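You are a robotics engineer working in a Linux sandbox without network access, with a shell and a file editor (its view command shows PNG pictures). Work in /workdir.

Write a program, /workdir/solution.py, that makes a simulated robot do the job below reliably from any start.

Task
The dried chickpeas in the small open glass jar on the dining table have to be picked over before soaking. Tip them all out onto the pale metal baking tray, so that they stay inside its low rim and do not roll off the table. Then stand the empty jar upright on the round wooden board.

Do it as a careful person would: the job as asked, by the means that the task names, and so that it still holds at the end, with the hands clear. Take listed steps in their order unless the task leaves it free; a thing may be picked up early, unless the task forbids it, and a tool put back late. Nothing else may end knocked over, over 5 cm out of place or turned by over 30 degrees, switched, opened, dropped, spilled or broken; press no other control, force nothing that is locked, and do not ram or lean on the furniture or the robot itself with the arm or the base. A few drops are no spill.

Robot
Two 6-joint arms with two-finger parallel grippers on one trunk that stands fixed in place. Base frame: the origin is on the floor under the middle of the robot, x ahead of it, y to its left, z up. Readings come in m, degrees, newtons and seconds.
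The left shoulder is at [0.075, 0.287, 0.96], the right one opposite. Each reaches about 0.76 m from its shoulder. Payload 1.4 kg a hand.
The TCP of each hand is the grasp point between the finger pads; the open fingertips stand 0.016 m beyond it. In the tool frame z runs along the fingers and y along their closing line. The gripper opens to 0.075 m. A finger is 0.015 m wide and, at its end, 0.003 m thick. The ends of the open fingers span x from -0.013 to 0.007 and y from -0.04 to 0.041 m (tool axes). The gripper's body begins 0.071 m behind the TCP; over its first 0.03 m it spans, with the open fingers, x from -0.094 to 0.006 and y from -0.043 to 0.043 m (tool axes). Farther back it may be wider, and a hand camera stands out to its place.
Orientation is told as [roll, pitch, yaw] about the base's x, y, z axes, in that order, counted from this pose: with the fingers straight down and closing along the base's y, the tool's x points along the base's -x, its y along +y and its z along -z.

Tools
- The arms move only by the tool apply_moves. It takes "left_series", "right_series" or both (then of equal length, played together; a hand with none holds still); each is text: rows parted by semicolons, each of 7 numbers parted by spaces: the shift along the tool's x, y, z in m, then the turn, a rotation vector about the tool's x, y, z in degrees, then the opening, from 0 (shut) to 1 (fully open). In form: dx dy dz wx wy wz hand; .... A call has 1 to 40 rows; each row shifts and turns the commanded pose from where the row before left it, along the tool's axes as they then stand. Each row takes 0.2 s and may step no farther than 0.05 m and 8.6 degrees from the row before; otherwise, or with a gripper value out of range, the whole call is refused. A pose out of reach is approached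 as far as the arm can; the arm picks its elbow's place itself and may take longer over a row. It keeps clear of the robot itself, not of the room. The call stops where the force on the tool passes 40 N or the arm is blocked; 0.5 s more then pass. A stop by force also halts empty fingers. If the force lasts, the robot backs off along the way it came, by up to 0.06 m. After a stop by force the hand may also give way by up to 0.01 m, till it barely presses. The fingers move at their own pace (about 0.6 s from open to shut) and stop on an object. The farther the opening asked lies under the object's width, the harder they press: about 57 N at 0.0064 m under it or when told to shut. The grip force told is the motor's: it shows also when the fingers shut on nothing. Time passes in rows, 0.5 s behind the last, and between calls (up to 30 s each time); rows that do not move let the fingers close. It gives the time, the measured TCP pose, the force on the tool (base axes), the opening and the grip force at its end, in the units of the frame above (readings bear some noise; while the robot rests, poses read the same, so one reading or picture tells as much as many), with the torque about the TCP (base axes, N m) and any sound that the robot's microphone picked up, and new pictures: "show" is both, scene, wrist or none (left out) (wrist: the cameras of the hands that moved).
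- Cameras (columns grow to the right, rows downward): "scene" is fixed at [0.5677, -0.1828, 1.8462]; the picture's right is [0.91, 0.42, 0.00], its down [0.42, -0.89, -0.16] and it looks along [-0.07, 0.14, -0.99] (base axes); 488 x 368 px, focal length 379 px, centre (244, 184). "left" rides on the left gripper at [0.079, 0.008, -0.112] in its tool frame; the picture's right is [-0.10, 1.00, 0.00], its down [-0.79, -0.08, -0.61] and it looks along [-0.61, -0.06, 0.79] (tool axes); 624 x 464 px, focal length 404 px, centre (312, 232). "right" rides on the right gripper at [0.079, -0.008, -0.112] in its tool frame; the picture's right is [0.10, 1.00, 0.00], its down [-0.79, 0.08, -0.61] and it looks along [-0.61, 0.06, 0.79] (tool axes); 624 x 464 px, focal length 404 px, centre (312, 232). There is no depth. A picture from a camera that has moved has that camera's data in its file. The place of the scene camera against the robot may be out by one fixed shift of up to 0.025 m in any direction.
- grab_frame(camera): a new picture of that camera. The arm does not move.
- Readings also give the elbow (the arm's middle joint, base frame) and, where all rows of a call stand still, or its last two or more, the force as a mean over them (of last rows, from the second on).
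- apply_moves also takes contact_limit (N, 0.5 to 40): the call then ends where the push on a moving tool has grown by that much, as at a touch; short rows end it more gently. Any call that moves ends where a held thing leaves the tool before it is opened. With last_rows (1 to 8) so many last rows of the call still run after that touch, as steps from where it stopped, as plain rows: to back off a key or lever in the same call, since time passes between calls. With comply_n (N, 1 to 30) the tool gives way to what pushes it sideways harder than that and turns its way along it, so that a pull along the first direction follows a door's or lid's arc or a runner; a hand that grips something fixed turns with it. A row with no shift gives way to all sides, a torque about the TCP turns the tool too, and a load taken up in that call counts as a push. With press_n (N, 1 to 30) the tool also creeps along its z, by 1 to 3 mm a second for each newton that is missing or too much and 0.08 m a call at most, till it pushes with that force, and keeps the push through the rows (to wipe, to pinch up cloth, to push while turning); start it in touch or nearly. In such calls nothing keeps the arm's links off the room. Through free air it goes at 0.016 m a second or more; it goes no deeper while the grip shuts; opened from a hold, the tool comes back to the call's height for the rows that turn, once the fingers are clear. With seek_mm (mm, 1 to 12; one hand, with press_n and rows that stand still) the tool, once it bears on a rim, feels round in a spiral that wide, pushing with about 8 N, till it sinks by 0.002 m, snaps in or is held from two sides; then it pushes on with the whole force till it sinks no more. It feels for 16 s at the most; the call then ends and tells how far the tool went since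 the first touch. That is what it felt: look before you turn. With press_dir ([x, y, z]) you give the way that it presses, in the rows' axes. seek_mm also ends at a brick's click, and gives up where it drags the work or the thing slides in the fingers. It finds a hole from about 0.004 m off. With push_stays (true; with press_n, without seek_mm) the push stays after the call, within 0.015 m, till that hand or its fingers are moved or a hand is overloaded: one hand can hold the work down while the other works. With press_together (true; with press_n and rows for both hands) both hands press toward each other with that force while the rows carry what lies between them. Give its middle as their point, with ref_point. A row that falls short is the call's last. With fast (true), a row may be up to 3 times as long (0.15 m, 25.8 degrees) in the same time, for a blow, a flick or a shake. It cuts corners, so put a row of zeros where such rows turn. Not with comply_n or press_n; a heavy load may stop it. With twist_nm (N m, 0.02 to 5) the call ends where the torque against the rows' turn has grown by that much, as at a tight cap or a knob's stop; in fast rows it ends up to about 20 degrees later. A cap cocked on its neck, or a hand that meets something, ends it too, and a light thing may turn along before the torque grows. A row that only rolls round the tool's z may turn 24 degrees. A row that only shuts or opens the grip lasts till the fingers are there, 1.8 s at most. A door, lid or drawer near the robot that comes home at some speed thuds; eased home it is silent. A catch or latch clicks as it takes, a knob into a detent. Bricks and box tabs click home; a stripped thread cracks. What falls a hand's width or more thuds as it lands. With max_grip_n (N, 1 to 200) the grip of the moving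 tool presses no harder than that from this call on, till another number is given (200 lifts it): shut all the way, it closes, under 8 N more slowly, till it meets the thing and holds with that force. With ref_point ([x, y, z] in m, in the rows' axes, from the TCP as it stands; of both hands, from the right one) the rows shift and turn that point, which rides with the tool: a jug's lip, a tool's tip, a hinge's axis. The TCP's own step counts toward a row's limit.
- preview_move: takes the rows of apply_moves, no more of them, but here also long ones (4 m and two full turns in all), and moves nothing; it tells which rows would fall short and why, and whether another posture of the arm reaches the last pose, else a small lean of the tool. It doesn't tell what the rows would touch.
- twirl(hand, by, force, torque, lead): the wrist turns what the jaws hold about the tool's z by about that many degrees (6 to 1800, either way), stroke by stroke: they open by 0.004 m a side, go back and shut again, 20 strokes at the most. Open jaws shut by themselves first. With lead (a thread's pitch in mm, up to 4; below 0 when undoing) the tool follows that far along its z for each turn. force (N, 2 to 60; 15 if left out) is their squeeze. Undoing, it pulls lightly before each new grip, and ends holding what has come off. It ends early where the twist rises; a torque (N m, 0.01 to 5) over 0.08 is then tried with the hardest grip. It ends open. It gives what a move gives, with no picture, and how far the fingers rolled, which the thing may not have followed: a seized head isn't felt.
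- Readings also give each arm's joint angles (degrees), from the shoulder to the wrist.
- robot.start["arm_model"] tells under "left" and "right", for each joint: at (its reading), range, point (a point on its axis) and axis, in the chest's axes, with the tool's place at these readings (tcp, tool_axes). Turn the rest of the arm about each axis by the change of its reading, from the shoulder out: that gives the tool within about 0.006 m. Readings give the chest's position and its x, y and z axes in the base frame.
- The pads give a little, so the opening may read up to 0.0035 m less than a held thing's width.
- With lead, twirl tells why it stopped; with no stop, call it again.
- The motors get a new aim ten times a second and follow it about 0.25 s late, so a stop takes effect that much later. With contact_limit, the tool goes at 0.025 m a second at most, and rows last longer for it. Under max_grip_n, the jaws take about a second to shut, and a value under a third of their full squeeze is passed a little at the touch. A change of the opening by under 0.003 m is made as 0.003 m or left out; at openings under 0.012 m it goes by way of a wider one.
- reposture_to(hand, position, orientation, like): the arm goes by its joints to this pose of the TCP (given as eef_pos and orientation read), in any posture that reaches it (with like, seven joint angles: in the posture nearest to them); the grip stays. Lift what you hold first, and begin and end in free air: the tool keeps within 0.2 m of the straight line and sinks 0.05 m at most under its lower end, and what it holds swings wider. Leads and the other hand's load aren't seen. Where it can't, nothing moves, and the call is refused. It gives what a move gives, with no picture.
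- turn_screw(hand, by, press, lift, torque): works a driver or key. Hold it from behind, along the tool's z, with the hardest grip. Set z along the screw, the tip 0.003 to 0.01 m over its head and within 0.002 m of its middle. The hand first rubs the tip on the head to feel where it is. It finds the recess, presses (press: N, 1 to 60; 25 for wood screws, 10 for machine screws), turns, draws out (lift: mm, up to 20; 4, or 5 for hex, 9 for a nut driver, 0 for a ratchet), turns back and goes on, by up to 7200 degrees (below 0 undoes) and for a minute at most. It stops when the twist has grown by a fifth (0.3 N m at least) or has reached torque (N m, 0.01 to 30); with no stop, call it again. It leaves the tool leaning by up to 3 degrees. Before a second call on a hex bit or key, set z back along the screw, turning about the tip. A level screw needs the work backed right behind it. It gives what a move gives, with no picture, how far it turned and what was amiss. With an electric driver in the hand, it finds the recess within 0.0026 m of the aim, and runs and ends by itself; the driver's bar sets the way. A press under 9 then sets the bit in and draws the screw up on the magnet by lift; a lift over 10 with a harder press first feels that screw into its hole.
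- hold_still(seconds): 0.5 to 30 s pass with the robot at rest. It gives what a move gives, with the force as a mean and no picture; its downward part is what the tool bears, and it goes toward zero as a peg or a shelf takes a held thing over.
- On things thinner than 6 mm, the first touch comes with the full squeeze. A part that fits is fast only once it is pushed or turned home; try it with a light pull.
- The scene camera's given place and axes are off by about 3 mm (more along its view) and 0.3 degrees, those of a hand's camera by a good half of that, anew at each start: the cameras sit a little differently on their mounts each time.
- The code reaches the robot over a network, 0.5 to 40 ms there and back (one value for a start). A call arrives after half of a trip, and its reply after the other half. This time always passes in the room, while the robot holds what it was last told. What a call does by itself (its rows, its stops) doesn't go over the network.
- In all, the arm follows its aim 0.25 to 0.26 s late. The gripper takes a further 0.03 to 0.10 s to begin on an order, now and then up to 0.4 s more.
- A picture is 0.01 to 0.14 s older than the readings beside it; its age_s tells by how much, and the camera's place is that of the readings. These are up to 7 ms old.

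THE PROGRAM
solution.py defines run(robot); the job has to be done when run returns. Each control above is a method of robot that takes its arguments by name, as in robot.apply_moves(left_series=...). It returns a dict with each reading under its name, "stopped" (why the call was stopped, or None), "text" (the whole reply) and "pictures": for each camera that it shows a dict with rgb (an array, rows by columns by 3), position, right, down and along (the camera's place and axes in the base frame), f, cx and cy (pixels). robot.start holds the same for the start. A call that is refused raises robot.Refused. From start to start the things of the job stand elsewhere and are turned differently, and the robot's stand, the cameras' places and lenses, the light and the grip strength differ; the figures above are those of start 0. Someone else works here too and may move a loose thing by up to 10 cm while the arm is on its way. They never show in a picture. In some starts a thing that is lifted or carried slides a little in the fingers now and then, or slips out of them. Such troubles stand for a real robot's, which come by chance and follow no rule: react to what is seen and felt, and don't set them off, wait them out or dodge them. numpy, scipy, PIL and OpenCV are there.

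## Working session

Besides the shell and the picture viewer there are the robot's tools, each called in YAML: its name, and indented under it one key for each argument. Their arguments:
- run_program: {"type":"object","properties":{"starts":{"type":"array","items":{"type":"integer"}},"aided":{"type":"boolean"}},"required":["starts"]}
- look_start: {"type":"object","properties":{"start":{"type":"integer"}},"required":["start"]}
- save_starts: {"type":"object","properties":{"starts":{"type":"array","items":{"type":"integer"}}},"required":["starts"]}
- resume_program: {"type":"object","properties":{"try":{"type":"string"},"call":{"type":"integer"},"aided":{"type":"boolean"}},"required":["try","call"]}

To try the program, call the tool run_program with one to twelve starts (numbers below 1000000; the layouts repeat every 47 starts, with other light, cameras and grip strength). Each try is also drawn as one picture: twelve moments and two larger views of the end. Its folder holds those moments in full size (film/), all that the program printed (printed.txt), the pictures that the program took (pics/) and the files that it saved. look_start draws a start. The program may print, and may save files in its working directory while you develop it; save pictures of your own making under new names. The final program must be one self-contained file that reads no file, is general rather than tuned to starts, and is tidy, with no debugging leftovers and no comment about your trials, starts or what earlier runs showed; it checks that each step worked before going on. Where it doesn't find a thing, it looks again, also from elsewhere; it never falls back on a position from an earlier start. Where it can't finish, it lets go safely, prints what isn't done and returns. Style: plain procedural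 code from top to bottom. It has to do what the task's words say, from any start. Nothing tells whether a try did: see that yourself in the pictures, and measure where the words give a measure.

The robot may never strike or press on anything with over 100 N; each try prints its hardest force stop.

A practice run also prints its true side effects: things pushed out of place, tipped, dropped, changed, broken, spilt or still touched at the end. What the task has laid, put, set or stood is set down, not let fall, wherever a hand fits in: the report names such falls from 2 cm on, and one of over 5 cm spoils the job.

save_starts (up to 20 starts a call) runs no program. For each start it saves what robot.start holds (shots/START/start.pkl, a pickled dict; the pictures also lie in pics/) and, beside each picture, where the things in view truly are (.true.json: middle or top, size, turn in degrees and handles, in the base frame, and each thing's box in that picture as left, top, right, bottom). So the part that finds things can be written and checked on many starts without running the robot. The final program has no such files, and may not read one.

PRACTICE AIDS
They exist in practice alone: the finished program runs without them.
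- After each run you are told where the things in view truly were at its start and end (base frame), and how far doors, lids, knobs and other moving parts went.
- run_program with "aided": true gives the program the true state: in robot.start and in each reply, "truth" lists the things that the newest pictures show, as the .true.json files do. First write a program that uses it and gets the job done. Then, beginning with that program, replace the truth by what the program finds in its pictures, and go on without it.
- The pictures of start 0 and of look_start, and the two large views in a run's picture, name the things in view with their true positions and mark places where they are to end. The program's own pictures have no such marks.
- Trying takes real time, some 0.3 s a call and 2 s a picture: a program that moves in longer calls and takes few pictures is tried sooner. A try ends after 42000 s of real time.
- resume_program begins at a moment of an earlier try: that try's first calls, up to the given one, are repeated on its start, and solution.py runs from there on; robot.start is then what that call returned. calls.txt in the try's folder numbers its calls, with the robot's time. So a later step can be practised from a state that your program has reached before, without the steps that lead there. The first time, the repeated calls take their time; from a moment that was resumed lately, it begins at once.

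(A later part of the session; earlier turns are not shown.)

View /workdir/pics/v023.png

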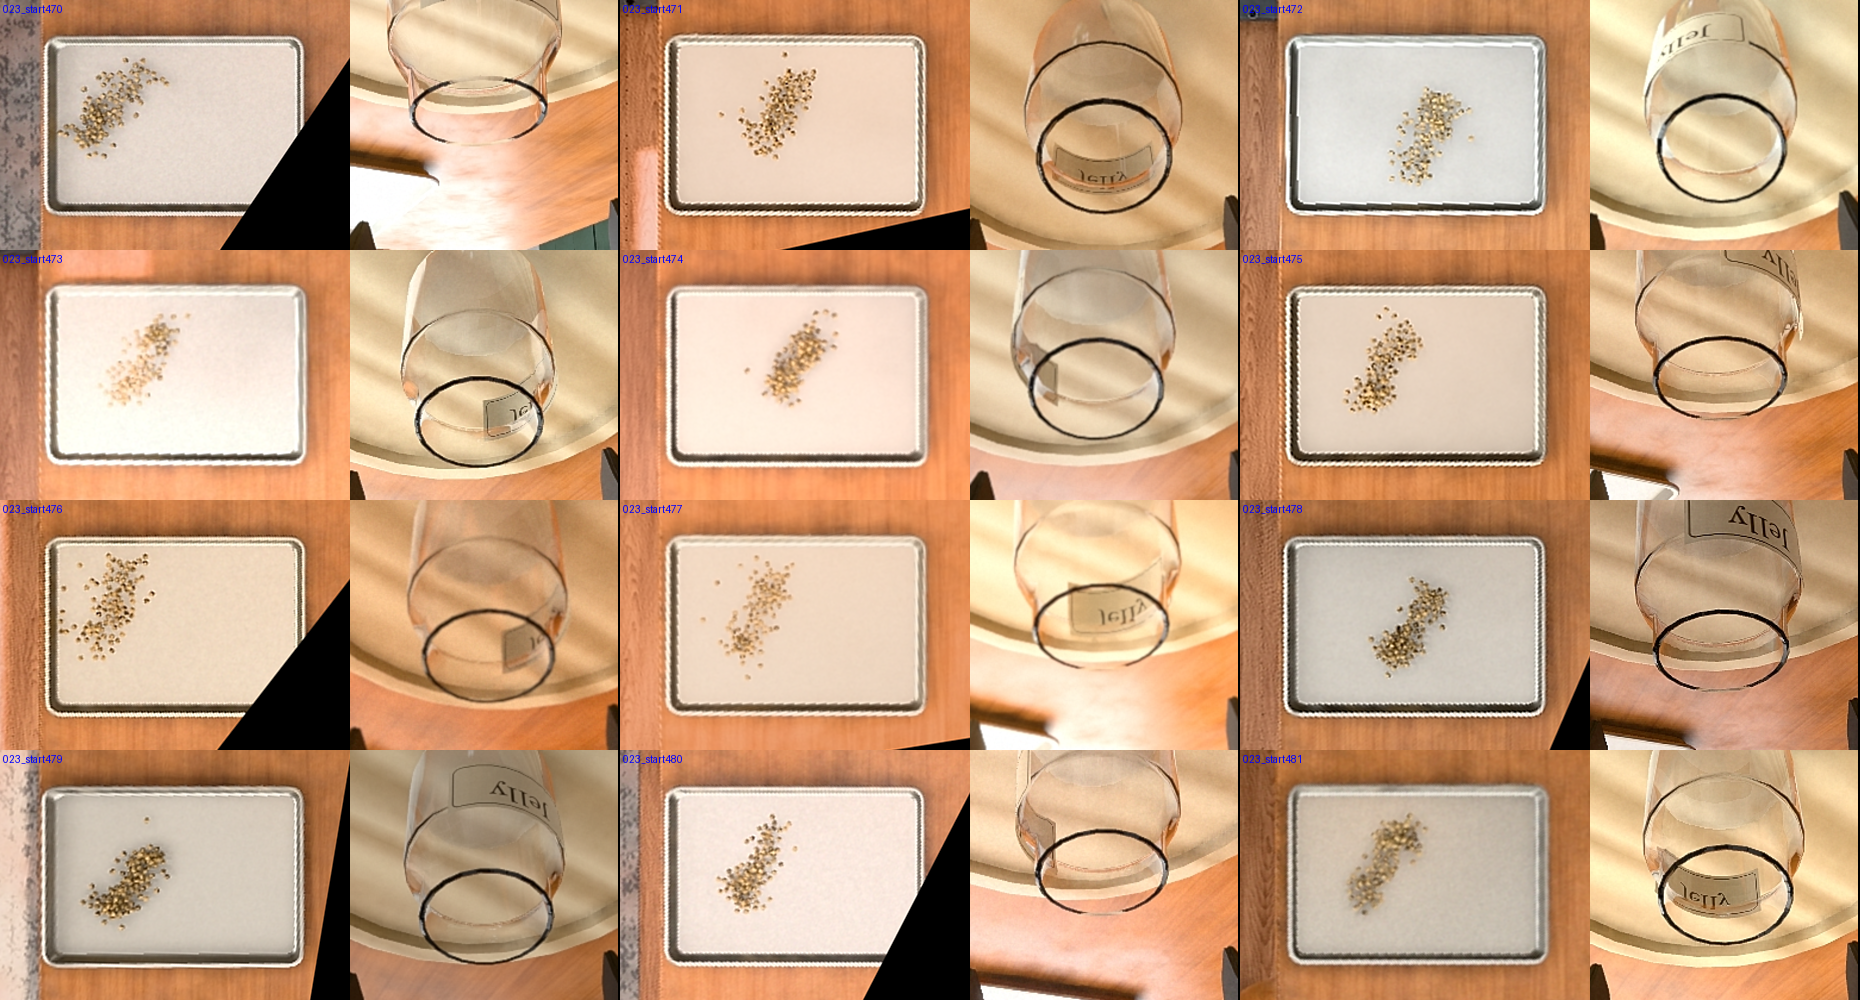

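run_program:
  starts: [482,483,484,485,486,487,488,489,490,491,492,493]

```text
start 482: the program ran to its end; ended at 133 s after 95 calls; force stops 0; side effects: none; picture: runs/024_start482/film.png
truly, at the start (base frame, m): jelly jar middle [0.514, 0.03, 0.8], turned -41.0 degrees; baking tray middle [0.672, -0.078, 0.764], turned 45.0 degrees; round serving board middle [0.438, 0.269, 0.763], turned 45.0 degrees; far table leaf middle [0.343, 0.47, 0.72], slid to 0.0 (shut 0.0, open 0.3)
truly, at the end (base frame, m): jelly jar middle [0.434, 0.269, 0.816], turned -2.0 degrees; baking tray middle [0.672, -0.078, 0.764], turned 45.0 degrees; round serving board middle [0.438, 0.269, 0.763], turned 45.0 degrees; wicker flower vase middle [0.436, 0.654, 0.919], turned 45.0 degrees
truly, parts that move: far table leaf slides from 0 (shut) to 300 (open) mm: 0 at the start, 0 to 0 on the way, 0 at the end; near table leaf slides from 0 (shut) to 300 (open) mm: 0 at the start, 0 to 0 on the way, 0 at the end
Taking the job up again: the jar is not where it was expected
Done: the chickpeas are poured onto the tray and the empty jar stands on the board.

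start 483: the program ran to its end; ended at 113 s after 86 calls; force stops 0; side effects: none; picture: runs/024_start483/film.png
truly, at the start (base frame, m): jelly jar middle [0.389, 0.133, 0.8], turned -86.0 degrees; baking tray middle [0.57, -0.23, 0.764], turned 0.0 degrees; round serving board middle [0.65, 0.18, 0.763], turned 0.0 degrees
truly, at the end (base frame, m): jelly jar middle [0.627, 0.215, 0.816], turned -66.0 degrees; baking tray middle [0.57, -0.23, 0.764], turned 0.0 degrees; round serving board middle [0.65, 0.18, 0.763], turned 0.0 degrees
truly, parts that move: far table leaf slides from 0 (shut) to 300 (open) mm: 0 at the start, 0 to 0 on the way, 0 at the end; near table leaf slides from 0 (shut) to 300 (open) mm: 0 at the start, 0 to 0 on the way, 0 at the end
Done: the chickpeas are poured onto the tray and the empty jar stands on the board.

start 484: the program ran to its end; ended at 156 s after 122 calls; force stops 0; side effects: none; picture: runs/024_start484/film.png
truly, at the start (base frame, m): jelly jar middle [0.573, -0.041, 0.8], turned 65.0 degrees; baking tray middle [0.742, -0.149, 0.764], turned 45.0 degrees; round serving board middle [0.509, 0.198, 0.763], turned 45.0 degrees
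truly, at the end (base frame, m): jelly jar middle [0.534, 0.182, 0.816], turned 90.0 degrees; baking tray middle [0.742, -0.149, 0.764], turned 45.0 degrees; round serving board middle [0.509, 0.198, 0.763], turned 45.0 degrees; wicker flower vase middle [0.506, 0.583, 0.919], turned 45.0 degrees
truly, parts that move: far table leaf slides from 0 (shut) to 300 (open) mm: 0 at the start, 0 to 0 on the way, 0 at the end; near table leaf slides from 0 (shut) to 300 (open) mm: 0 at the start, 0 to 0 on the way, 0 at the end
Done: the chickpeas are poured onto the tray and the empty jar stands on the board.

start 485: the program ran to its end; ended at 140 s after 107 calls; force stops 0; side effects: none; picture: runs/024_start485/film.png
truly, at the start (base frame, m): jelly jar middle [0.424, -0.068, 0.8], turned 156.0 degrees; baking tray middle [0.707, -0.113, 0.764], turned 45.0 degrees; round serving board middle [0.474, 0.233, 0.763], turned 45.0 degrees
truly, at the end (base frame, m): jelly jar middle [0.496, 0.212, 0.816], turned -157.0 degrees; baking tray middle [0.707, -0.113, 0.764], turned 45.0 degrees; round serving board middle [0.474, 0.233, 0.763], turned 45.0 degrees; wicker flower vase middle [0.471, 0.618, 0.919], turned 45.0 degrees
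Taking the job up again: the left arm was stopped: stopped in row 4 (left hand): the held thing left the tool;
Done: the chickpeas are poured onto the tray and the empty jar stands on the board.

start 486: the program ran to its end; ended at 130 s after 101 calls; force stops 0; side effects: none; picture: runs/024_start486/film.png
truly, at the start (base frame, m): jelly jar middle [0.385, 0.061, 0.8], turned -72.0 degrees; baking tray middle [0.742, -0.078, 0.764], turned 45.0 degrees; round serving board middle [0.509, 0.269, 0.763], turned 45.0 degrees
truly, at the end (base frame, m): jelly jar middle [0.521, 0.253, 0.816], turned -58.0 degrees; baking tray middle [0.742, -0.078, 0.764], turned 45.0 degrees; round serving board middle [0.509, 0.269, 0.763], turned 45.0 degrees; wicker flower vase middle [0.506, 0.653, 0.919], turned 45.0 degrees
Taking the job up again: the jar is not where it was expected
Done: the chickpeas are poured onto the tray and the empty jar stands on the board.

start 487: the program ran to its end; ended at 156 s after 115 calls; force stops 0; side effects: none; picture: runs/024_start487/film.png
truly, at the start (base frame, m): jelly jar middle [0.419, -0.02, 0.8], turned -122.0 degrees; baking tray middle [0.742, -0.149, 0.764], turned 45.0 degrees; round serving board middle [0.509, 0.198, 0.763], turned 45.0 degrees; far table leaf middle [0.414, 0.399, 0.72], slid to 0.0 (shut 0.0, open 0.3)
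truly, at the end (base frame, m): jelly jar middle [0.495, 0.195, 0.816], turned -84.0 degrees; baking tray middle [0.742, -0.149, 0.764], turned 45.0 degrees; round serving board middle [0.509, 0.198, 0.763], turned 45.0 degrees; wicker flower vase middle [0.506, 0.583, 0.919], turned 45.0 degrees
truly, parts that move: far table leaf slides from 0 (shut) to 300 (open) mm: 0 at the start, 0 to 0 on the way, 0 at the end
Taking the job up again: the jar stands elsewhere
Taking the job up again: the left arm was stopped: stopped in row 7 (left hand): the held thing left the tool;
Done: the chickpeas are poured onto the tray and the empty jar stands on the board.

start 488: the program ran to its end; ended at 290 s after 193 calls; force stops 0; side effects: empty jar tipped; picture: runs/024_start488/film.png
truly, at the start (base frame, m): jelly jar middle [0.554, 0.089, 0.8], turned -146.0 degrees; baking tray middle [0.707, -0.043, 0.764], turned 45.0 degrees; round serving board middle [0.474, 0.304, 0.763], turned 45.0 degrees
truly, at the end (base frame, m): jelly jar middle [0.581, 0.127, 0.79], turned -70.0 degrees; baking tray middle [0.707, -0.043, 0.764], turned 45.0 degrees; round serving board middle [0.474, 0.304, 0.763], turned 45.0 degrees; wicker flower vase middle [0.471, 0.689, 0.919], turned 45.0 degrees
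truly, parts that move: far table leaf slides from 0 (shut) to 300 (open) mm: 0 at the start, 0 to 0 on the way, 0 at the end; near table leaf slides from 0 (shut) to 300 (open) mm: 0 at the start, 0 to 0 on the way, 0 at the end
Taking the job up again: the left arm was stopped: stopped in row 6 (left hand): the held thing left the tool;
Taking the job up again: the left arm was stopped: stopped in row 1 (left hand): the held thing left the tool;
Taking the job up again: the jar is not where it was expected
Taking the job up again: the jar is not where it was expected
Taking the job up again: the jar is not where it was expected
Taking the job up again: the jar is not where it was expected
Taking the job up again: the jar is not where it was expected
Taking the job up again: the jar stands elsewhere
Taking the job up again: the jar is not where it was expected
Taking the job up again: the jar is not where it was expected
Taking the job up again: the jar is not where it was expected
Taking the job up again: the jar is not where it was expected
Taking the job up again: the jar is not where it was expected
Taking the job up again: the jar is not where it was expected
Taking the job up again: the jar is not where it was expected
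Taking the job up again: the jar is not to be seen
Taking the job up again: the jar is not where it was expected
Taking the job up again: the jar is not where it was expected
Not done: the jar is not known to stand on the board.

start 489: the program ran to its end; ended at 122 s after 97 calls; force stops 0; side effects: none; picture: runs/024_start489/film.png
truly, at the start (base frame, m): jelly jar middle [0.357, 0.08, 0.8], turned 175.0 degrees; baking tray middle [0.707, -0.042, 0.764], turned 45.0 degrees; round serving board middle [0.474, 0.304, 0.763], turned 45.0 degrees
truly, at the end (base frame, m): jelly jar middle [0.462, 0.306, 0.816], turned -173.0 degrees; baking tray middle [0.707, -0.042, 0.764], turned 45.0 degrees; round serving board middle [0.474, 0.304, 0.763], turned 45.0 degrees; wicker flower vase middle [0.471, 0.689, 0.919], turned 45.0 degrees
Taking the job up again: the jar is not where it was expected
Done: the chickpeas are poured onto the tray and the empty jar stands on the board.

start 490: the program ran to its end; ended at 362 s after 343 calls; force stops 0; side effects: none; picture: runs/024_start490/film.png
truly, at the start (base frame, m): jelly jar middle [0.229, -0.196, 0.8], turned -144.0 degrees; baking tray middle [0.37, -0.58, 0.764], turned 0.0 degrees; round serving board middle [0.45, -0.17, 0.763], turned 0.0 degrees
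truly, at the end (base frame, m): jelly jar middle [0.237, -0.29, 0.8], turned 177.0 degrees; baking tray middle [0.37, -0.58, 0.764], turned 0.0 degrees; round serving board middle [0.45, -0.17, 0.763], turned 0.0 degrees
Taking the job up again: the jar is not where it was expected
Taking the job up again: the hand does not come to rest over the jar
Taking the job up again: the fingers do not get down around the jar's neck
Taking the job up again: the fingers do not get down around the jar's neck
Taking the job up again: the hand does not come to rest over the jar
Taking the job up again: the fingers do not get down around the jar's neck
Taking the job up again: the fingers do not get down around the jar's neck
Taking the job up again: the hand does not come to rest over the jar
Taking the job up again: the fingers do not get down around the jar's neck
Taking the job up again: the fingers do not get down around the jar's neck
Taking the job up again: the hand does not come to rest over the jar
Taking the job up again: the fingers do not get down around the jar's neck
Taking the job up again: the fingers do not get down around the jar's neck
Taking the job up again: the hand does not come to rest over the jar
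Taking the job up again: the fingers do not get down around the jar's neck
Taking the job up again: the fingers do not get down around the jar's neck
Taking the job up again: the hand does not come to rest over the jar
Taking the job up again: the jar is not where it was expected
Taking the job up again: the jar is not where it was expected
Not done: the jar is not known to stand on the board.

start 491: the program ran to its end; ended at 114 s after 90 calls; force stops 0; side effects: none; picture: runs/024_start491/film.png
truly, at the start (base frame, m): jelly jar middle [0.356, 0.076, 0.8], turned 156.0 degrees; baking tray middle [0.707, -0.043, 0.764], turned 45.0 degrees; round serving board middle [0.474, 0.304, 0.763], turned 45.0 degrees; far table leaf middle [0.378, 0.506, 0.72], slid to 0.0 (shut 0.0, open 0.3); wicker flower vase middle [0.471, 0.689, 0.919], turned 45.0 degrees
truly, at the end (base frame, m): jelly jar middle [0.477, 0.285, 0.816], turned 175.0 degrees; baking tray middle [0.707, -0.043, 0.764], turned 45.0 degrees; round serving board middle [0.474, 0.304, 0.763], turned 45.0 degrees; wicker flower vase middle [0.471, 0.689, 0.919], turned 45.0 degrees
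truly, parts that move: far table leaf slides from 0 (shut) to 300 (open) mm: 0 at the start, 0 to 0 on the way, 0 at the end
Done: the chickpeas are poured onto the tray and the empty jar stands on the board.

start 492: the program ran to its end; ended at 131 s after 93 calls; force stops 0; side effects: none; picture: runs/024_start492/film.png
truly, at the start (base frame, m): jelly jar middle [0.464, -0.085, 0.8], turned 45.0 degrees; baking tray middle [0.742, -0.149, 0.764], turned 45.0 degrees; round serving board middle [0.509, 0.198, 0.763], turned 45.0 degrees
truly, at the end (base frame, m): jelly jar middle [0.524, 0.174, 0.816], turned 80.0 degrees; baking tray middle [0.742, -0.149, 0.764], turned 45.0 degrees; round serving board middle [0.509, 0.198, 0.763], turned 45.0 degrees; wicker flower vase middle [0.506, 0.583, 0.919], turned 45.0 degrees
truly, parts that move: far table leaf slides from 0 (shut) to 300 (open) mm: 0 at the start, 0 to 0 on the way, 0 at the end
Taking the job up again: the jar stands elsewhere
Done: the chickpeas are poured onto the tray and the empty jar stands on the board.

start 493: the program ran to its end; ended at 120 s after 87 calls; force stops 0; side effects: none; picture: runs/024_start493/film.png
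truly, at the start (base frame, m): jelly jar middle [0.455, -0.093, 0.8], turned 175.0 degrees; baking tray middle [0.742, -0.149, 0.764], turned 45.0 degrees; round serving board middle [0.509, 0.198, 0.763], turned 45.0 degrees
truly, at the end (base frame, m): jelly jar middle [0.504, 0.191, 0.816], turned -154.0 degrees; baking tray middle [0.742, -0.149, 0.764], turned 45.0 degrees; round serving board middle [0.509, 0.198, 0.763], turned 45.0 degrees; wicker flower vase middle [0.506, 0.583, 0.919], turned 45.0 degrees
truly, parts that move: far table leaf slides from 0 (shut) to 300 (open) mm: 0 at the start, 0 to 0 on the way, 0 at the end
Done: the chickpeas are poured onto the tray and the empty jar stands on the board.
```

run_program:
  starts: [494,495,496,497,498,499,500,501,502,503,504,505]

```text
start 494: the program ran to its end; ended at 172 s after 131 calls; force stops 0; side effects: none; picture: runs/025_start494/film.png
truly, at the start (base frame, m): jelly jar middle [0.392, 0.068, 0.8], turned -154.0 degrees; baking tray middle [0.742, -0.078, 0.764], turned 45.0 degrees; round serving board middle [0.509, 0.269, 0.763], turned 45.0 degrees; far table leaf middle [0.414, 0.47, 0.72], slid to 0.0 (shut 0.0, open 0.3)
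truly, at the end (base frame, m): jelly jar middle [0.501, 0.252, 0.816], turned -149.0 degrees; baking tray middle [0.742, -0.078, 0.764], turned 45.0 degrees; round serving board middle [0.509, 0.269, 0.763], turned 45.0 degrees; wicker flower vase middle [0.506, 0.653, 0.919], turned 45.0 degrees
truly, parts that move: far table leaf slides from 0 (shut) to 300 (open) mm: 0 at the start, 0 to 0 on the way, 0 at the end
Taking the job up again: the jar is not where it was expected
Taking the job up again: the jar gives way to the fingers
Taking the job up again: the jar gives way to the fingers
Taking the job up again: the jar gives way to the fingers
Done: the chickpeas are poured onto the tray and the empty jar stands on the board.

start 495: the program ran to its end; ended at 123 s after 96 calls; force stops 0; side effects: none; picture: runs/025_start495/film.png
truly, at the start (base frame, m): jelly jar middle [0.383, -0.012, 0.8], turned 103.0 degrees; baking tray middle [0.707, -0.113, 0.764], turned 45.0 degrees; round serving board middle [0.474, 0.233, 0.763], turned 45.0 degrees; far table leaf middle [0.378, 0.435, 0.72], slid to 0.0 (shut 0.0, open 0.3)
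truly, at the end (base frame, m): jelly jar middle [0.479, 0.212, 0.816], turned 119.0 degrees; baking tray middle [0.707, -0.113, 0.764], turned 45.0 degrees; round serving board middle [0.474, 0.233, 0.763], turned 45.0 degrees; wicker flower vase middle [0.471, 0.618, 0.919], turned 45.0 degrees
truly, parts that move: far table leaf slides from 0 (shut) to 300 (open) mm: 0 at the start, 0 to 0 on the way, 0 at the end
Taking the job up again: the jar stands elsewhere
Done: the chickpeas are poured onto the tray and the empty jar stands on the board.

start 496: the program ran to its end; ended at 111 s after 91 calls; force stops 0; side effects: none; picture: runs/025_start496/film.png
truly, at the start (base frame, m): jelly jar middle [0.396, 0.0, 0.8], turned 61.0 degrees; baking tray middle [0.707, -0.113, 0.764], turned 45.0 degrees; round serving board middle [0.474, 0.233, 0.763], turned 45.0 degrees; far table leaf middle [0.378, 0.435, 0.72], slid to 0.0 (shut 0.0, open 0.3)
truly, at the end (base frame, m): jelly jar middle [0.465, 0.23, 0.816], turned 71.0 degrees; baking tray middle [0.705, -0.112, 0.764], turned 45.0 degrees; round serving board middle [0.474, 0.233, 0.763], turned 45.0 degrees; wicker flower vase middle [0.471, 0.618, 0.919], turned 45.0 degrees
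truly, parts that move: far table leaf slides from 0 (shut) to 300 (open) mm: 0 at the start, 0 to 0 on the way, 0 at the end
Done: the chickpeas are poured onto the tray and the empty jar stands on the board.

start 497: the program ran to its end; ended at 116 s after 85 calls; force stops 0; side effects: none; picture: runs/025_start497/film.png
truly, at the start (base frame, m): jelly jar middle [0.464, -0.076, 0.8], turned -42.0 degrees; baking tray middle [0.742, -0.149, 0.764], turned 45.0 degrees; round serving board middle [0.509, 0.198, 0.763], turned 45.0 degrees
truly, at the end (base frame, m): jelly jar middle [0.515, 0.208, 0.816], turned -12.0 degrees; baking tray middle [0.742, -0.149, 0.764], turned 45.0 degrees; round serving board middle [0.509, 0.198, 0.763], turned 45.0 degrees; wicker flower vase middle [0.506, 0.583, 0.919], turned 45.0 degrees
truly, parts that move: far table leaf slides from 0 (shut) to 300 (open) mm: 0 at the start, 0 to 0 on the way, 0 at the end
Done: the chickpeas are poured onto the tray and the empty jar stands on the board.

start 498: the program ran to its end; ended at 156 s after 119 calls; force stops 0; side effects: none; picture: runs/025_start498/film.png
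truly, at the start (base frame, m): jelly jar middle [0.575, -0.032, 0.8], turned -47.0 degrees; baking tray middle [0.742, -0.149, 0.764], turned 45.0 degrees; round serving board middle [0.509, 0.198, 0.763], turned 45.0 degrees; far table leaf middle [0.414, 0.399, 0.72], slid to 0.0 (shut 0.0, open 0.3)
truly, at the end (base frame, m): jelly jar middle [0.525, 0.183, 0.816], turned -23.0 degrees; baking tray middle [0.742, -0.149, 0.764], turned 45.0 degrees; round serving board middle [0.509, 0.198, 0.763], turned 45.0 degrees; wicker flower vase middle [0.506, 0.583, 0.919], turned 45.0 degrees
truly, parts that move: far table leaf slides from 0 (shut) to 300 (open) mm: 0 at the start, 0 to 0 on the way, 0 at the end; near table leaf slides from 0 (shut) to 300 (open) mm: 0 at the start, 0 to 0 on the way, 0 at the end
Done: the chickpeas are poured onto the tray and the empty jar stands on the board.

start 499: the program ran to its end; ended at 134 s after 105 calls; force stops 0; side effects: none; picture: runs/025_start499/film.png
truly, at the start (base frame, m): jelly jar middle [0.372, -0.021, 0.8], turned -22.0 degrees; baking tray middle [0.742, -0.149, 0.764], turned 45.0 degrees; round serving board middle [0.509, 0.198, 0.763], turned 45.0 degrees
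truly, at the end (base frame, m): jelly jar middle [0.521, 0.19, 0.816], turned 14.0 degrees; baking tray middle [0.742, -0.149, 0.764], turned 45.0 degrees; round serving board middle [0.509, 0.198, 0.763], turned 45.0 degrees; wicker flower vase middle [0.506, 0.583, 0.919], turned 45.0 degrees
truly, parts that move: far table leaf slides from 0 (shut) to 300 (open) mm: 0 at the start, 0 to 0 on the way, 0 at the end
Taking the job up again: the right arm was stopped: stopped in row 1 (right hand): the held thing left the too
Done: the chickpeas are poured onto the tray and the empty jar stands on the board.

start 500: the program ran to its end; ended at 118 s after 86 calls; force stops 0; side effects: none; picture: runs/025_start500/film.png
truly, at the start (base frame, m): jelly jar middle [0.474, -0.011, 0.8], turned -89.0 degrees; baking tray middle [0.742, -0.078, 0.764], turned 45.0 degrees; round serving board middle [0.509, 0.269, 0.763], turned 45.0 degrees
truly, at the end (base frame, m): jelly jar middle [0.505, 0.287, 0.816], turned -58.0 degrees; baking tray middle [0.742, -0.078, 0.764], turned 45.0 degrees; round serving board middle [0.509, 0.269, 0.763], turned 45.0 degrees; wicker flower vase middle [0.506, 0.653, 0.919], turned 45.0 degrees
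truly, parts that move: far table leaf slides from 0 (shut) to 300 (open) mm: 0 at the start, 0 to 0 on the way, 0 at the end; near table leaf slides from 0 (shut) to 300 (open) mm: 0 at the start, 0 to 0 on the way, 0 at the end
Done: the chickpeas are poured onto the tray and the empty jar stands on the board.

start 501: the program ran to its end; ended at 144 s after 111 calls; force stops 0; side effects: none; picture: runs/025_start501/film.png
truly, at the start (base frame, m): jelly jar middle [0.339, -0.042, 0.8], turned -11.0 degrees; baking tray middle [0.672, -0.149, 0.764], turned 45.0 degrees; round serving board middle [0.438, 0.198, 0.763], turned 45.0 degrees; far table leaf middle [0.343, 0.399, 0.72], slid to 0.0 (shut 0.0, open 0.3)
truly, at the end (base frame, m): jelly jar middle [0.439, 0.182, 0.816], turned 14.0 degrees; baking tray middle [0.672, -0.149, 0.764], turned 45.0 degrees; round serving board middle [0.438, 0.198, 0.763], turned 45.0 degrees; wicker flower vase middle [0.436, 0.583, 0.919], turned 45.0 degrees
truly, parts that move: far table leaf slides from 0 (shut) to 300 (open) mm: 0 at the start, 0 to 0 on the way, 0 at the end
Taking the job up again: the right arm was stopped: stopped in row 6 (right hand): the held thing left the too
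Done: the chickpeas are poured onto the tray and the empty jar stands on the board.

start 502: the program ran to its end; ended at 114 s after 88 calls; force stops 0; side effects: none; picture: runs/025_start502/film.png
truly, at the start (base frame, m): jelly jar middle [0.346, -0.055, 0.8], turned 8.0 degrees; baking tray middle [0.672, -0.149, 0.764], turned 45.0 degrees; round serving board middle [0.438, 0.198, 0.763], turned 45.0 degrees
truly, at the end (base frame, m): jelly jar middle [0.452, 0.181, 0.816], turned 31.0 degrees; baking tray middle [0.672, -0.149, 0.764], turned 45.0 degrees; round serving board middle [0.438, 0.198, 0.763], turned 45.0 degrees; wicker flower vase middle [0.436, 0.583, 0.919], turned 45.0 degrees
Done: the chickpeas are poured onto the tray and the empty jar stands on the board.

start 503: the program ran to its end; ended at 165 s after 126 calls; force stops 0; side effects: none; picture: runs/025_start503/film.png
truly, at the start (base frame, m): jelly jar middle [0.315, 0.043, 0.8], turned 44.0 degrees; baking tray middle [0.707, -0.113, 0.764], turned 45.0 degrees; round serving board middle [0.474, 0.233, 0.763], turned 45.0 degrees
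truly, at the end (base frame, m): jelly jar middle [0.497, 0.231, 0.816], turned 67.0 degrees; baking tray middle [0.707, -0.113, 0.764], turned 45.0 degrees; round serving board middle [0.474, 0.233, 0.763], turned 45.0 degrees; wicker flower vase middle [0.471, 0.618, 0.919], turned 45.0 degrees
truly, parts that move: far table leaf slides from 0 (shut) to 300 (open) mm: 0 at the start, 0 to 0 on the way, 0 at the end
Taking the job up again: the right arm was stopped: stopped in row 5 (right hand): the held thing left the too
Taking the job up again: the right arm was stopped: stopped in row 4 (right hand): the held thing left the too
Done: the chickpeas are poured onto the tray and the empty jar stands on the board.

start 504: the program ran to its end; ended at 111 s after 92 calls; force stops 0; side effects: none; picture: runs/025_start504/film.png
truly, at the start (base frame, m): jelly jar middle [0.379, -0.024, 0.8], turned 0.0 degrees; baking tray middle [0.707, -0.113, 0.764], turned 45.0 degrees; round serving board middle [0.474, 0.233, 0.763], turned 45.0 degrees
truly, at the end (base frame, m): jelly jar middle [0.48, 0.222, 0.816], turned 24.0 degrees; baking tray middle [0.707, -0.113, 0.764], turned 45.0 degrees; round serving board middle [0.474, 0.233, 0.763], turned 45.0 degrees; wicker flower vase middle [0.471, 0.618, 0.919], turned 45.0 degrees
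Done: the chickpeas are poured onto the tray and the empty jar stands on the board.

start 505: the program ran to its end; ended at 164 s after 116 calls; force stops 0; side effects: none; picture: runs/025_start505/film.png
truly, at the start (base frame, m): jelly jar middle [0.463, 0.025, 0.8], turned 110.0 degrees; baking tray middle [0.707, -0.043, 0.764], turned 45.0 degrees; round serving board middle [0.474, 0.304, 0.763], turned 45.0 degrees
truly, at the end (base frame, m): jelly jar middle [0.5, 0.304, 0.816], turned 144.0 degrees; baking tray middle [0.707, -0.043, 0.764], turned 45.0 degrees; round serving board middle [0.474, 0.304, 0.763], turned 45.0 degrees; wicker flower vase middle [0.471, 0.689, 0.919], turned 45.0 degrees
truly, parts that move: near table leaf slides from 0 (shut) to 300 (open) mm: 0 at the start, 0 to 0 on the way, 0 at the end; far table leaf slides from 0 (shut) to 300 (open) mm: 0 at the start, 0 to 0 on the way, 0 at the end
Taking the job up again: the right arm was stopped: stopped in row 1 (right hand): the held thing left the too
Done: the chickpeas are poured onto the tray and the empty jar stands on the board.
```

run_program:
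  starts: [506,507,508,509,510,511,512,513,514,515,516]

```text
start 506: the program ran to its end; ended at 124 s after 92 calls; force stops 0; side effects: none; picture: runs/026_start506/film.png
truly, at the start (base frame, m): jelly jar middle [0.322, -0.044, 0.8], turned 125.0 degrees; baking tray middle [0.672, -0.149, 0.764], turned 45.0 degrees; round serving board middle [0.438, 0.198, 0.763], turned 45.0 degrees; far table leaf middle [0.343, 0.399, 0.72], slid to 0.0 (shut 0.0, open 0.3)
truly, at the end (base frame, m): jelly jar middle [0.447, 0.18, 0.816], turned 146.0 degrees; baking tray middle [0.672, -0.149, 0.764], turned 45.0 degrees; round serving board middle [0.438, 0.198, 0.763], turned 45.0 degrees; wicker flower vase middle [0.436, 0.583, 0.919], turned 45.0 degrees
truly, parts that move: far table leaf slides from 0 (shut) to 300 (open) mm: 0 at the start, 0 to 0 on the way, 0 at the end
Taking the job up again: the jar stands elsewhere
Done: the chickpeas are poured onto the tray and the empty jar stands on the board.

start 507: the program ran to its end; ended at 121 s after 88 calls; force stops 0; side effects: none; picture: runs/026_start507/film.png
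truly, at the start (base frame, m): jelly jar middle [0.42, -0.033, 0.8], turned 129.0 degrees; baking tray middle [0.742, -0.149, 0.764], turned 45.0 degrees; round serving board middle [0.509, 0.198, 0.763], turned 45.0 degrees; far table leaf middle [0.414, 0.399, 0.72], slid to 0.0 (shut 0.0, open 0.3)
truly, at the end (base frame, m): jelly jar middle [0.522, 0.206, 0.816], turned 168.0 degrees; baking tray middle [0.742, -0.149, 0.764], turned 45.0 degrees; round serving board middle [0.509, 0.198, 0.763], turned 45.0 degrees; wicker flower vase middle [0.506, 0.583, 0.919], turned 45.0 degrees
truly, parts that move: far table leaf slides from 0 (shut) to 300 (open) mm: 0 at the start, 0 to 0 on the way, 0 at the end
Done: the chickpeas are poured onto the tray and the empty jar stands on the board.

start 508: the program ran to its end; ended at 117 s after 85 calls; force stops 0; side effects: none; picture: runs/026_start508/film.png
truly, at the start (base frame, m): jelly jar middle [0.411, -0.023, 0.8], turned 160.0 degrees; baking tray middle [0.672, -0.078, 0.764], turned 45.0 degrees; round serving board middle [0.438, 0.269, 0.763], turned 45.0 degrees
truly, at the end (base frame, m): jelly jar middle [0.449, 0.248, 0.816], turned -165.0 degrees; baking tray middle [0.672, -0.078, 0.764], turned 45.0 degrees; round serving board middle [0.438, 0.269, 0.763], turned 45.0 degrees; wicker flower vase middle [0.436, 0.654, 0.919], turned 45.0 degrees
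truly, parts that move: near table leaf slides from 0 (shut) to 300 (open) mm: 0 at the start, 0 to 0 on the way, 0 at the end
Done: the chickpeas are poured onto the tray and the empty jar stands on the board.

start 509: the program ran to its end; ended at 109 s after 85 calls; force stops 0; side effects: none; picture: runs/026_start509/film.png
truly, at the start (base frame, m): jelly jar middle [0.344, 0.003, 0.8], turned -21.0 degrees; baking tray middle [0.707, -0.113, 0.764], turned 45.0 degrees; round serving board middle [0.474, 0.233, 0.763], turned 45.0 degrees
truly, at the end (base frame, m): jelly jar middle [0.472, 0.237, 0.816], turned 0.0 degrees; baking tray middle [0.707, -0.113, 0.764], turned 45.0 degrees; round serving board middle [0.474, 0.233, 0.763], turned 45.0 degrees; wicker flower vase middle [0.471, 0.618, 0.919], turned 45.0 degrees
truly, parts that move: far table leaf slides from 0 (shut) to 300 (open) mm: 0 at the start, 0 to 0 on the way, 0 at the end
Done: the chickpeas are poured onto the tray and the empty jar stands on the board.

start 510: the program ran to its end; ended at 137 s after 106 calls; force stops 0; side effects: none; picture: runs/026_start510/film.png
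truly, at the start (base frame, m): jelly jar middle [0.337, -0.009, 0.8], turned 102.0 degrees; baking tray middle [0.672, -0.149, 0.764], turned 45.0 degrees; round serving board middle [0.438, 0.198, 0.763], turned 45.0 degrees; far table leaf middle [0.343, 0.399, 0.72], slid to 0.0 (shut 0.0, open 0.3)
truly, at the end (base frame, m): jelly jar middle [0.46, 0.203, 0.816], turned 96.0 degrees; baking tray middle [0.672, -0.149, 0.764], turned 45.0 degrees; round serving board middle [0.438, 0.198, 0.763], turned 45.0 degrees; wicker flower vase middle [0.436, 0.583, 0.919], turned 45.0 degrees
truly, parts that move: far table leaf slides from 0 (shut) to 300 (open) mm: 0 at the start, 0 to 0 on the way, 0 at the end
Taking the job up again: the right arm was stopped: stopped in row 1 (right hand): the held thing left the too
Done: the chickpeas are poured onto the tray and the empty jar stands on the board.

start 511: the program ran to its end; ended at 121 s after 87 calls; force stops 0; side effects: none; picture: runs/026_start511/film.png
truly, at the start (base frame, m): jelly jar middle [0.404, 0.154, 0.8], turned 33.0 degrees; baking tray middle [0.57, -0.23, 0.764], turned 0.0 degrees; round serving board middle [0.65, 0.18, 0.763], turned 0.0 degrees
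truly, at the end (base frame, m): jelly jar middle [0.618, 0.193, 0.816], turned 26.0 degrees; baking tray middle [0.57, -0.23, 0.764], turned 0.0 degrees; round serving board middle [0.65, 0.18, 0.763], turned 0.0 degrees
truly, parts that move: far table leaf slides from 0 (shut) to 300 (open) mm: 0 at the start, 0 to 0 on the way, 0 at the end
Done: the chickpeas are poured onto the tray and the empty jar stands on the board.

start 512: the program ran to its end; ended at 122 s after 87 calls; force stops 0; side effects: none; picture: runs/026_start512/film.png
truly, at the start (base frame, m): jelly jar middle [0.449, -0.097, 0.8], turned 115.0 degrees; baking tray middle [0.707, -0.113, 0.764], turned 45.0 degrees; round serving board middle [0.474, 0.233, 0.763], turned 45.0 degrees
truly, at the end (base frame, m): jelly jar middle [0.491, 0.231, 0.816], turned 148.0 degrees; baking tray middle [0.707, -0.113, 0.764], turned 45.0 degrees; round serving board middle [0.474, 0.233, 0.763], turned 45.0 degrees; wicker flower vase middle [0.471, 0.618, 0.919], turned 45.0 degrees
truly, parts that move: far table leaf slides from 0 (shut) to 300 (open) mm: 0 at the start, 0 to 0 on the way, 0 at the end; near table leaf slides from 0 (shut) to 300 (open) mm: 0 at the start, 0 to 0 on the way, 0 at the end
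Done: the chickpeas are poured onto the tray and the empty jar stands on the board.

start 513: the program ran to its end; ended at 139 s after 111 calls; force stops 0; side effects: none; picture: runs/026_start513/film.png
truly, at the start (base frame, m): jelly jar middle [0.358, 0.064, 0.8], turned 40.0 degrees; baking tray middle [0.742, -0.078, 0.764], turned 45.0 degrees; round serving board middle [0.509, 0.269, 0.763], turned 45.0 degrees
truly, at the end (base frame, m): jelly jar middle [0.502, 0.278, 0.816], turned 68.0 degrees; baking tray middle [0.742, -0.078, 0.764], turned 45.0 degrees; round serving board middle [0.509, 0.269, 0.763], turned 45.0 degrees; wicker flower vase middle [0.506, 0.654, 0.919], turned 45.0 degrees
Taking the job up again: the left arm was stopped: stopped in row 4 (left hand): the held thing left the tool;
Done: the chickpeas are poured onto the tray and the empty jar stands on the board.

start 514: the program ran to its end; ended at 211 s after 121 calls; force stops 0; side effects: empty jar tipped; picture: runs/026_start514/film.png
truly, at the start (base frame, m): jelly jar middle [0.213, -0.229, 0.8], turned 20.0 degrees; baking tray middle [0.37, -0.53, 0.764], turned 0.0 degrees; round serving board middle [0.45, -0.12, 0.763], turned 0.0 degrees; wicker flower vase middle [0.72, 0.154, 0.919], turned 0.0 degrees
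truly, at the end (base frame, m): jelly jar middle [0.449, -0.526, 0.794], turned 3.0 degrees; baking tray middle [0.37, -0.53, 0.764], turned 0.0 degrees; round serving board middle [0.45, -0.12, 0.763], turned 0.0 degrees
Taking the job up again: the right arm was stopped: stopped in row 14 (right hand): the held thing left the to
Taking the job up again: the jar is not where it was expected
Taking the job up again: the jar is not where it was expected
Taking the job up again: the jar is not where it was expected
Taking the job up again: the jar is not where it was expected
Taking the job up again: the jar is not where it was expected
Taking the job up again: the jar is not where it was expected
Taking the job up again: the jar is not where it was expected
Taking the job up again: the jar is not to be seen
Taking the job up again: the jar is not where it was expected
Taking the job up again: the jar is not where it was expected
Taking the job up again: the jar is not where it was expected
Taking the job up again: the jar is not where it was expected
Taking the job up again: the jar is not where it was expected
Taking the job up again: the jar is not where it was expected
Taking the job up again: the jar is not where it was expected
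Taking the job up again: the jar is not to be seen
Taking the job up again: the jar is not where it was expected
Taking the job up again: the jar is not where it was expected
Not done: the jar has not been emptied onto the tray, nor stood on the board.

start 515: the program ran to its end; ended at 156 s after 114 calls; force stops 0; side effects: none; picture: runs/026_start515/film.png
truly, at the start (base frame, m): jelly jar middle [0.392, 0.032, 0.8], turned -129.0 degrees; baking tray middle [0.742, -0.078, 0.764], turned 45.0 degrees; round serving board middle [0.509, 0.269, 0.763], turned 45.0 degrees; far table leaf middle [0.414, 0.47, 0.72], slid to 0.0 (shut 0.0, open 0.3)
truly, at the end (base frame, m): jelly jar middle [0.529, 0.253, 0.816], turned -111.0 degrees; baking tray middle [0.742, -0.078, 0.764], turned 45.0 degrees; round serving board middle [0.509, 0.269, 0.763], turned 45.0 degrees; wicker flower vase middle [0.506, 0.653, 0.919], turned 45.0 degrees
truly, parts that move: far table leaf slides from 0 (shut) to 300 (open) mm: 0 at the start, 0 to 0 on the way, 0 at the end
Taking the job up again: the right arm was stopped: stopped in row 6 (right hand): the held thing left the too
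Done: the chickpeas are poured onto the tray and the empty jar stands on the board.

start 516: the program ran to its end; ended at 445 s after 286 calls; force stops 0; side effects: none; picture: runs/026_start516/film.png
truly, at the start (base frame, m): jelly jar middle [0.52, -0.068, 0.8], turned 48.0 degrees; baking tray middle [0.742, -0.148, 0.764], turned 45.0 degrees; round serving board middle [0.509, 0.198, 0.763], turned 45.0 degrees
truly, at the end (base frame, m): jelly jar middle [0.509, -0.065, 0.8], turned 60.0 degrees; baking tray middle [0.738, -0.148, 0.764], turned 45.0 degrees; round serving board middle [0.509, 0.198, 0.763], turned 45.0 degrees; wicker flower vase middle [0.506, 0.583, 0.919], turned 45.0 degrees
truly, parts that move: near table leaf slides from 0 (shut) to 300 (open) mm: 0 at the start, 0 to 0 on the way, 0 at the end
Taking the job up again: the right arm was stopped: stopped in row 4 (right hand): the held thing left the too
Taking the job up again: the jar has slid to the fingertips
Taking the job up again: the jar stands elsewhere
Taking the job up again: the jar is not where it was expected
Taking the job up again: the left arm was stopped: stopped in row 4 (left hand): the held thing left the tool;
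Taking the job up again: the jar is not where it was expected
Taking the job up again: the jar is not where it was expected
Taking the job up again: the jar stands elsewhere
Taking the job up again: the jar gives way to the fingers
Taking the job up again: the jar is not where it was expected
Taking the job up again: the jar is not where it was expected
Taking the job up again: the jar is not where it was expected
Taking the job up again: the jar stands elsewhere
Taking the job up again: the jar is not where it was expected
Taking the job up again: the jar is not where it was expected
Taking the job up again: the jar stands elsewhere
Taking the job up again: the jar is not where it was expected
Taking the job up again: the left arm was stopped: stopped in row 4 (left hand): the held thing left the tool;
Not done: the jar is not known to stand on the board.
```

```bash
cd /workdir && cut -c1-165 runs/024_start488/trace.txt | grep -n -E "PICK|SET|STOPPED|Taking|HELD|carry|guess|SOUND" | head -50
```

```text
6:    pea guesses [array([0.54 , 0.098])]
7:    mouth guesses [array([0.552, 0.1  ])]
8:    guess [0.54  0.098]
9:    carry 8.5 ('left', 70.0, array([0.48 , 0.058, 0.755]))
10: == PICK left 70.0 [0.54  0.098]
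38:   HELD mouth [ 5.4 -1.3 -3.7] depth 1.4 pitch 68 tilt 4 true-read None
40: == SET [0.48  0.058 0.755]
43:   HELD mouth [ 6.1 -1.3 -4.4] depth 1.8 pitch 68 tilt 4 true-read None
64: == PICK right 152.0 [0.4839 0.0568]
90:   HELD mouth [ 2.7  0.4 -3.4] depth 3.9 pitch 155 tilt 5 true-read None
98:   HELD mouth [ 4.   0.9 -4.2] depth 5.4 pitch 156 tilt 26 true-read None
115:   HELD mouth [ 3.8  0.4 -2.9] depth 4.8 pitch 150 tilt 147 true-read None
120:   HELD mouth [ 3.   0.6 -1.4] depth 3.2 pitch 145 tilt 22 true-read None
121:    carry 10.0 ('left', 80.0, array([0.4636, 0.3088, 0.771 ]))
123: == SET [0.4816 0.0495 0.755 ]
126:   HELD mouth [-2.8  0.3  2.2] depth -3.6 pitch 145 tilt 4 true-read None
145:    carry 8.5 ('left', 70.0, array([0.4635, 0.3089, 0.771 ]))
146: == PICK left 70.0 [0.4913 0.0498]
170:   HELD mouth [ 5.7 -1.1 -1.1] depth -1.1 pitch 68 tilt 5 true-read None
171:[109]  t 136.9 left x12 at [0.5091 0.1796 0.8897] w 0.0000 gf 42 F [0.8, -0.7, 0.6] STOPPED stopped in row 6 (left hand): the held thing left the tool; the commanded
172:Taking the job up again: the left arm was stopped: stopped in row 6 (left hand): the held thing left the tool; the commanded pose is now the measured one
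180:    mouth guesses [array([0.4931, 0.1256])]
181:    guess [0.4931 0.1256]
182:    carry 10.0 ('left', 80.0, array([0.4635, 0.3088, 0.771 ]))
183: == PICK left 80.0 [0.4931 0.1256]
203:[128]  t 159.5 left x1 at [0.5117 0.1175 0.889 ] w 0.0000 gf 41 F [0.0, -0.2, 0.3] STOPPED stopped in row 1 (left hand): the held thing left the tool; the commanded 
204:Taking the job up again: the left arm was stopped: stopped in row 1 (left hand): the held thing left the tool; the commanded pose is now the measured one
212:    mouth guesses []
213:    guess [0.5117 0.1175]
214:    carry 8.9 ('left', 80.0, array([0.4634, 0.309 , 0.771 ]))
215: == PICK left 80.0 [0.5117 0.1175]
219:Taking the job up again: the jar is not where it was expected
224:    mouth guesses []
225:    guess [0.6117 0.1175]
226:    carry 3.1 ('left', 60.0, array([0.4633, 0.309 , 0.771 ]))
227: == PICK left 60.0 [0.6117 0.1175]
231:Taking the job up again: the jar is not where it was expected
236:    mouth guesses []
237:    guess [0.5617 0.2041]
238:    carry 8.5 ('left', 70.0, array([0.4634, 0.309 , 0.771 ]))
239: == PICK left 70.0 [0.5617 0.2041]
243:Taking the job up again: the jar is not where it was expected
248:    mouth guesses []
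249:    guess [0.4617 0.2041]
250:    carry 6.0 ('left', 80.0, array([0.4634, 0.3091, 0.771 ]))
251: == PICK left 80.0 [0.4617 0.2041]
255:Taking the job up again: the jar is not where it was expected
260:    mouth guesses []
261:    guess [0.4117 0.1175]
262:    carry 7.2 ('left', 90.0, array([0.4234, 0.309 , 0.771 ]))
```

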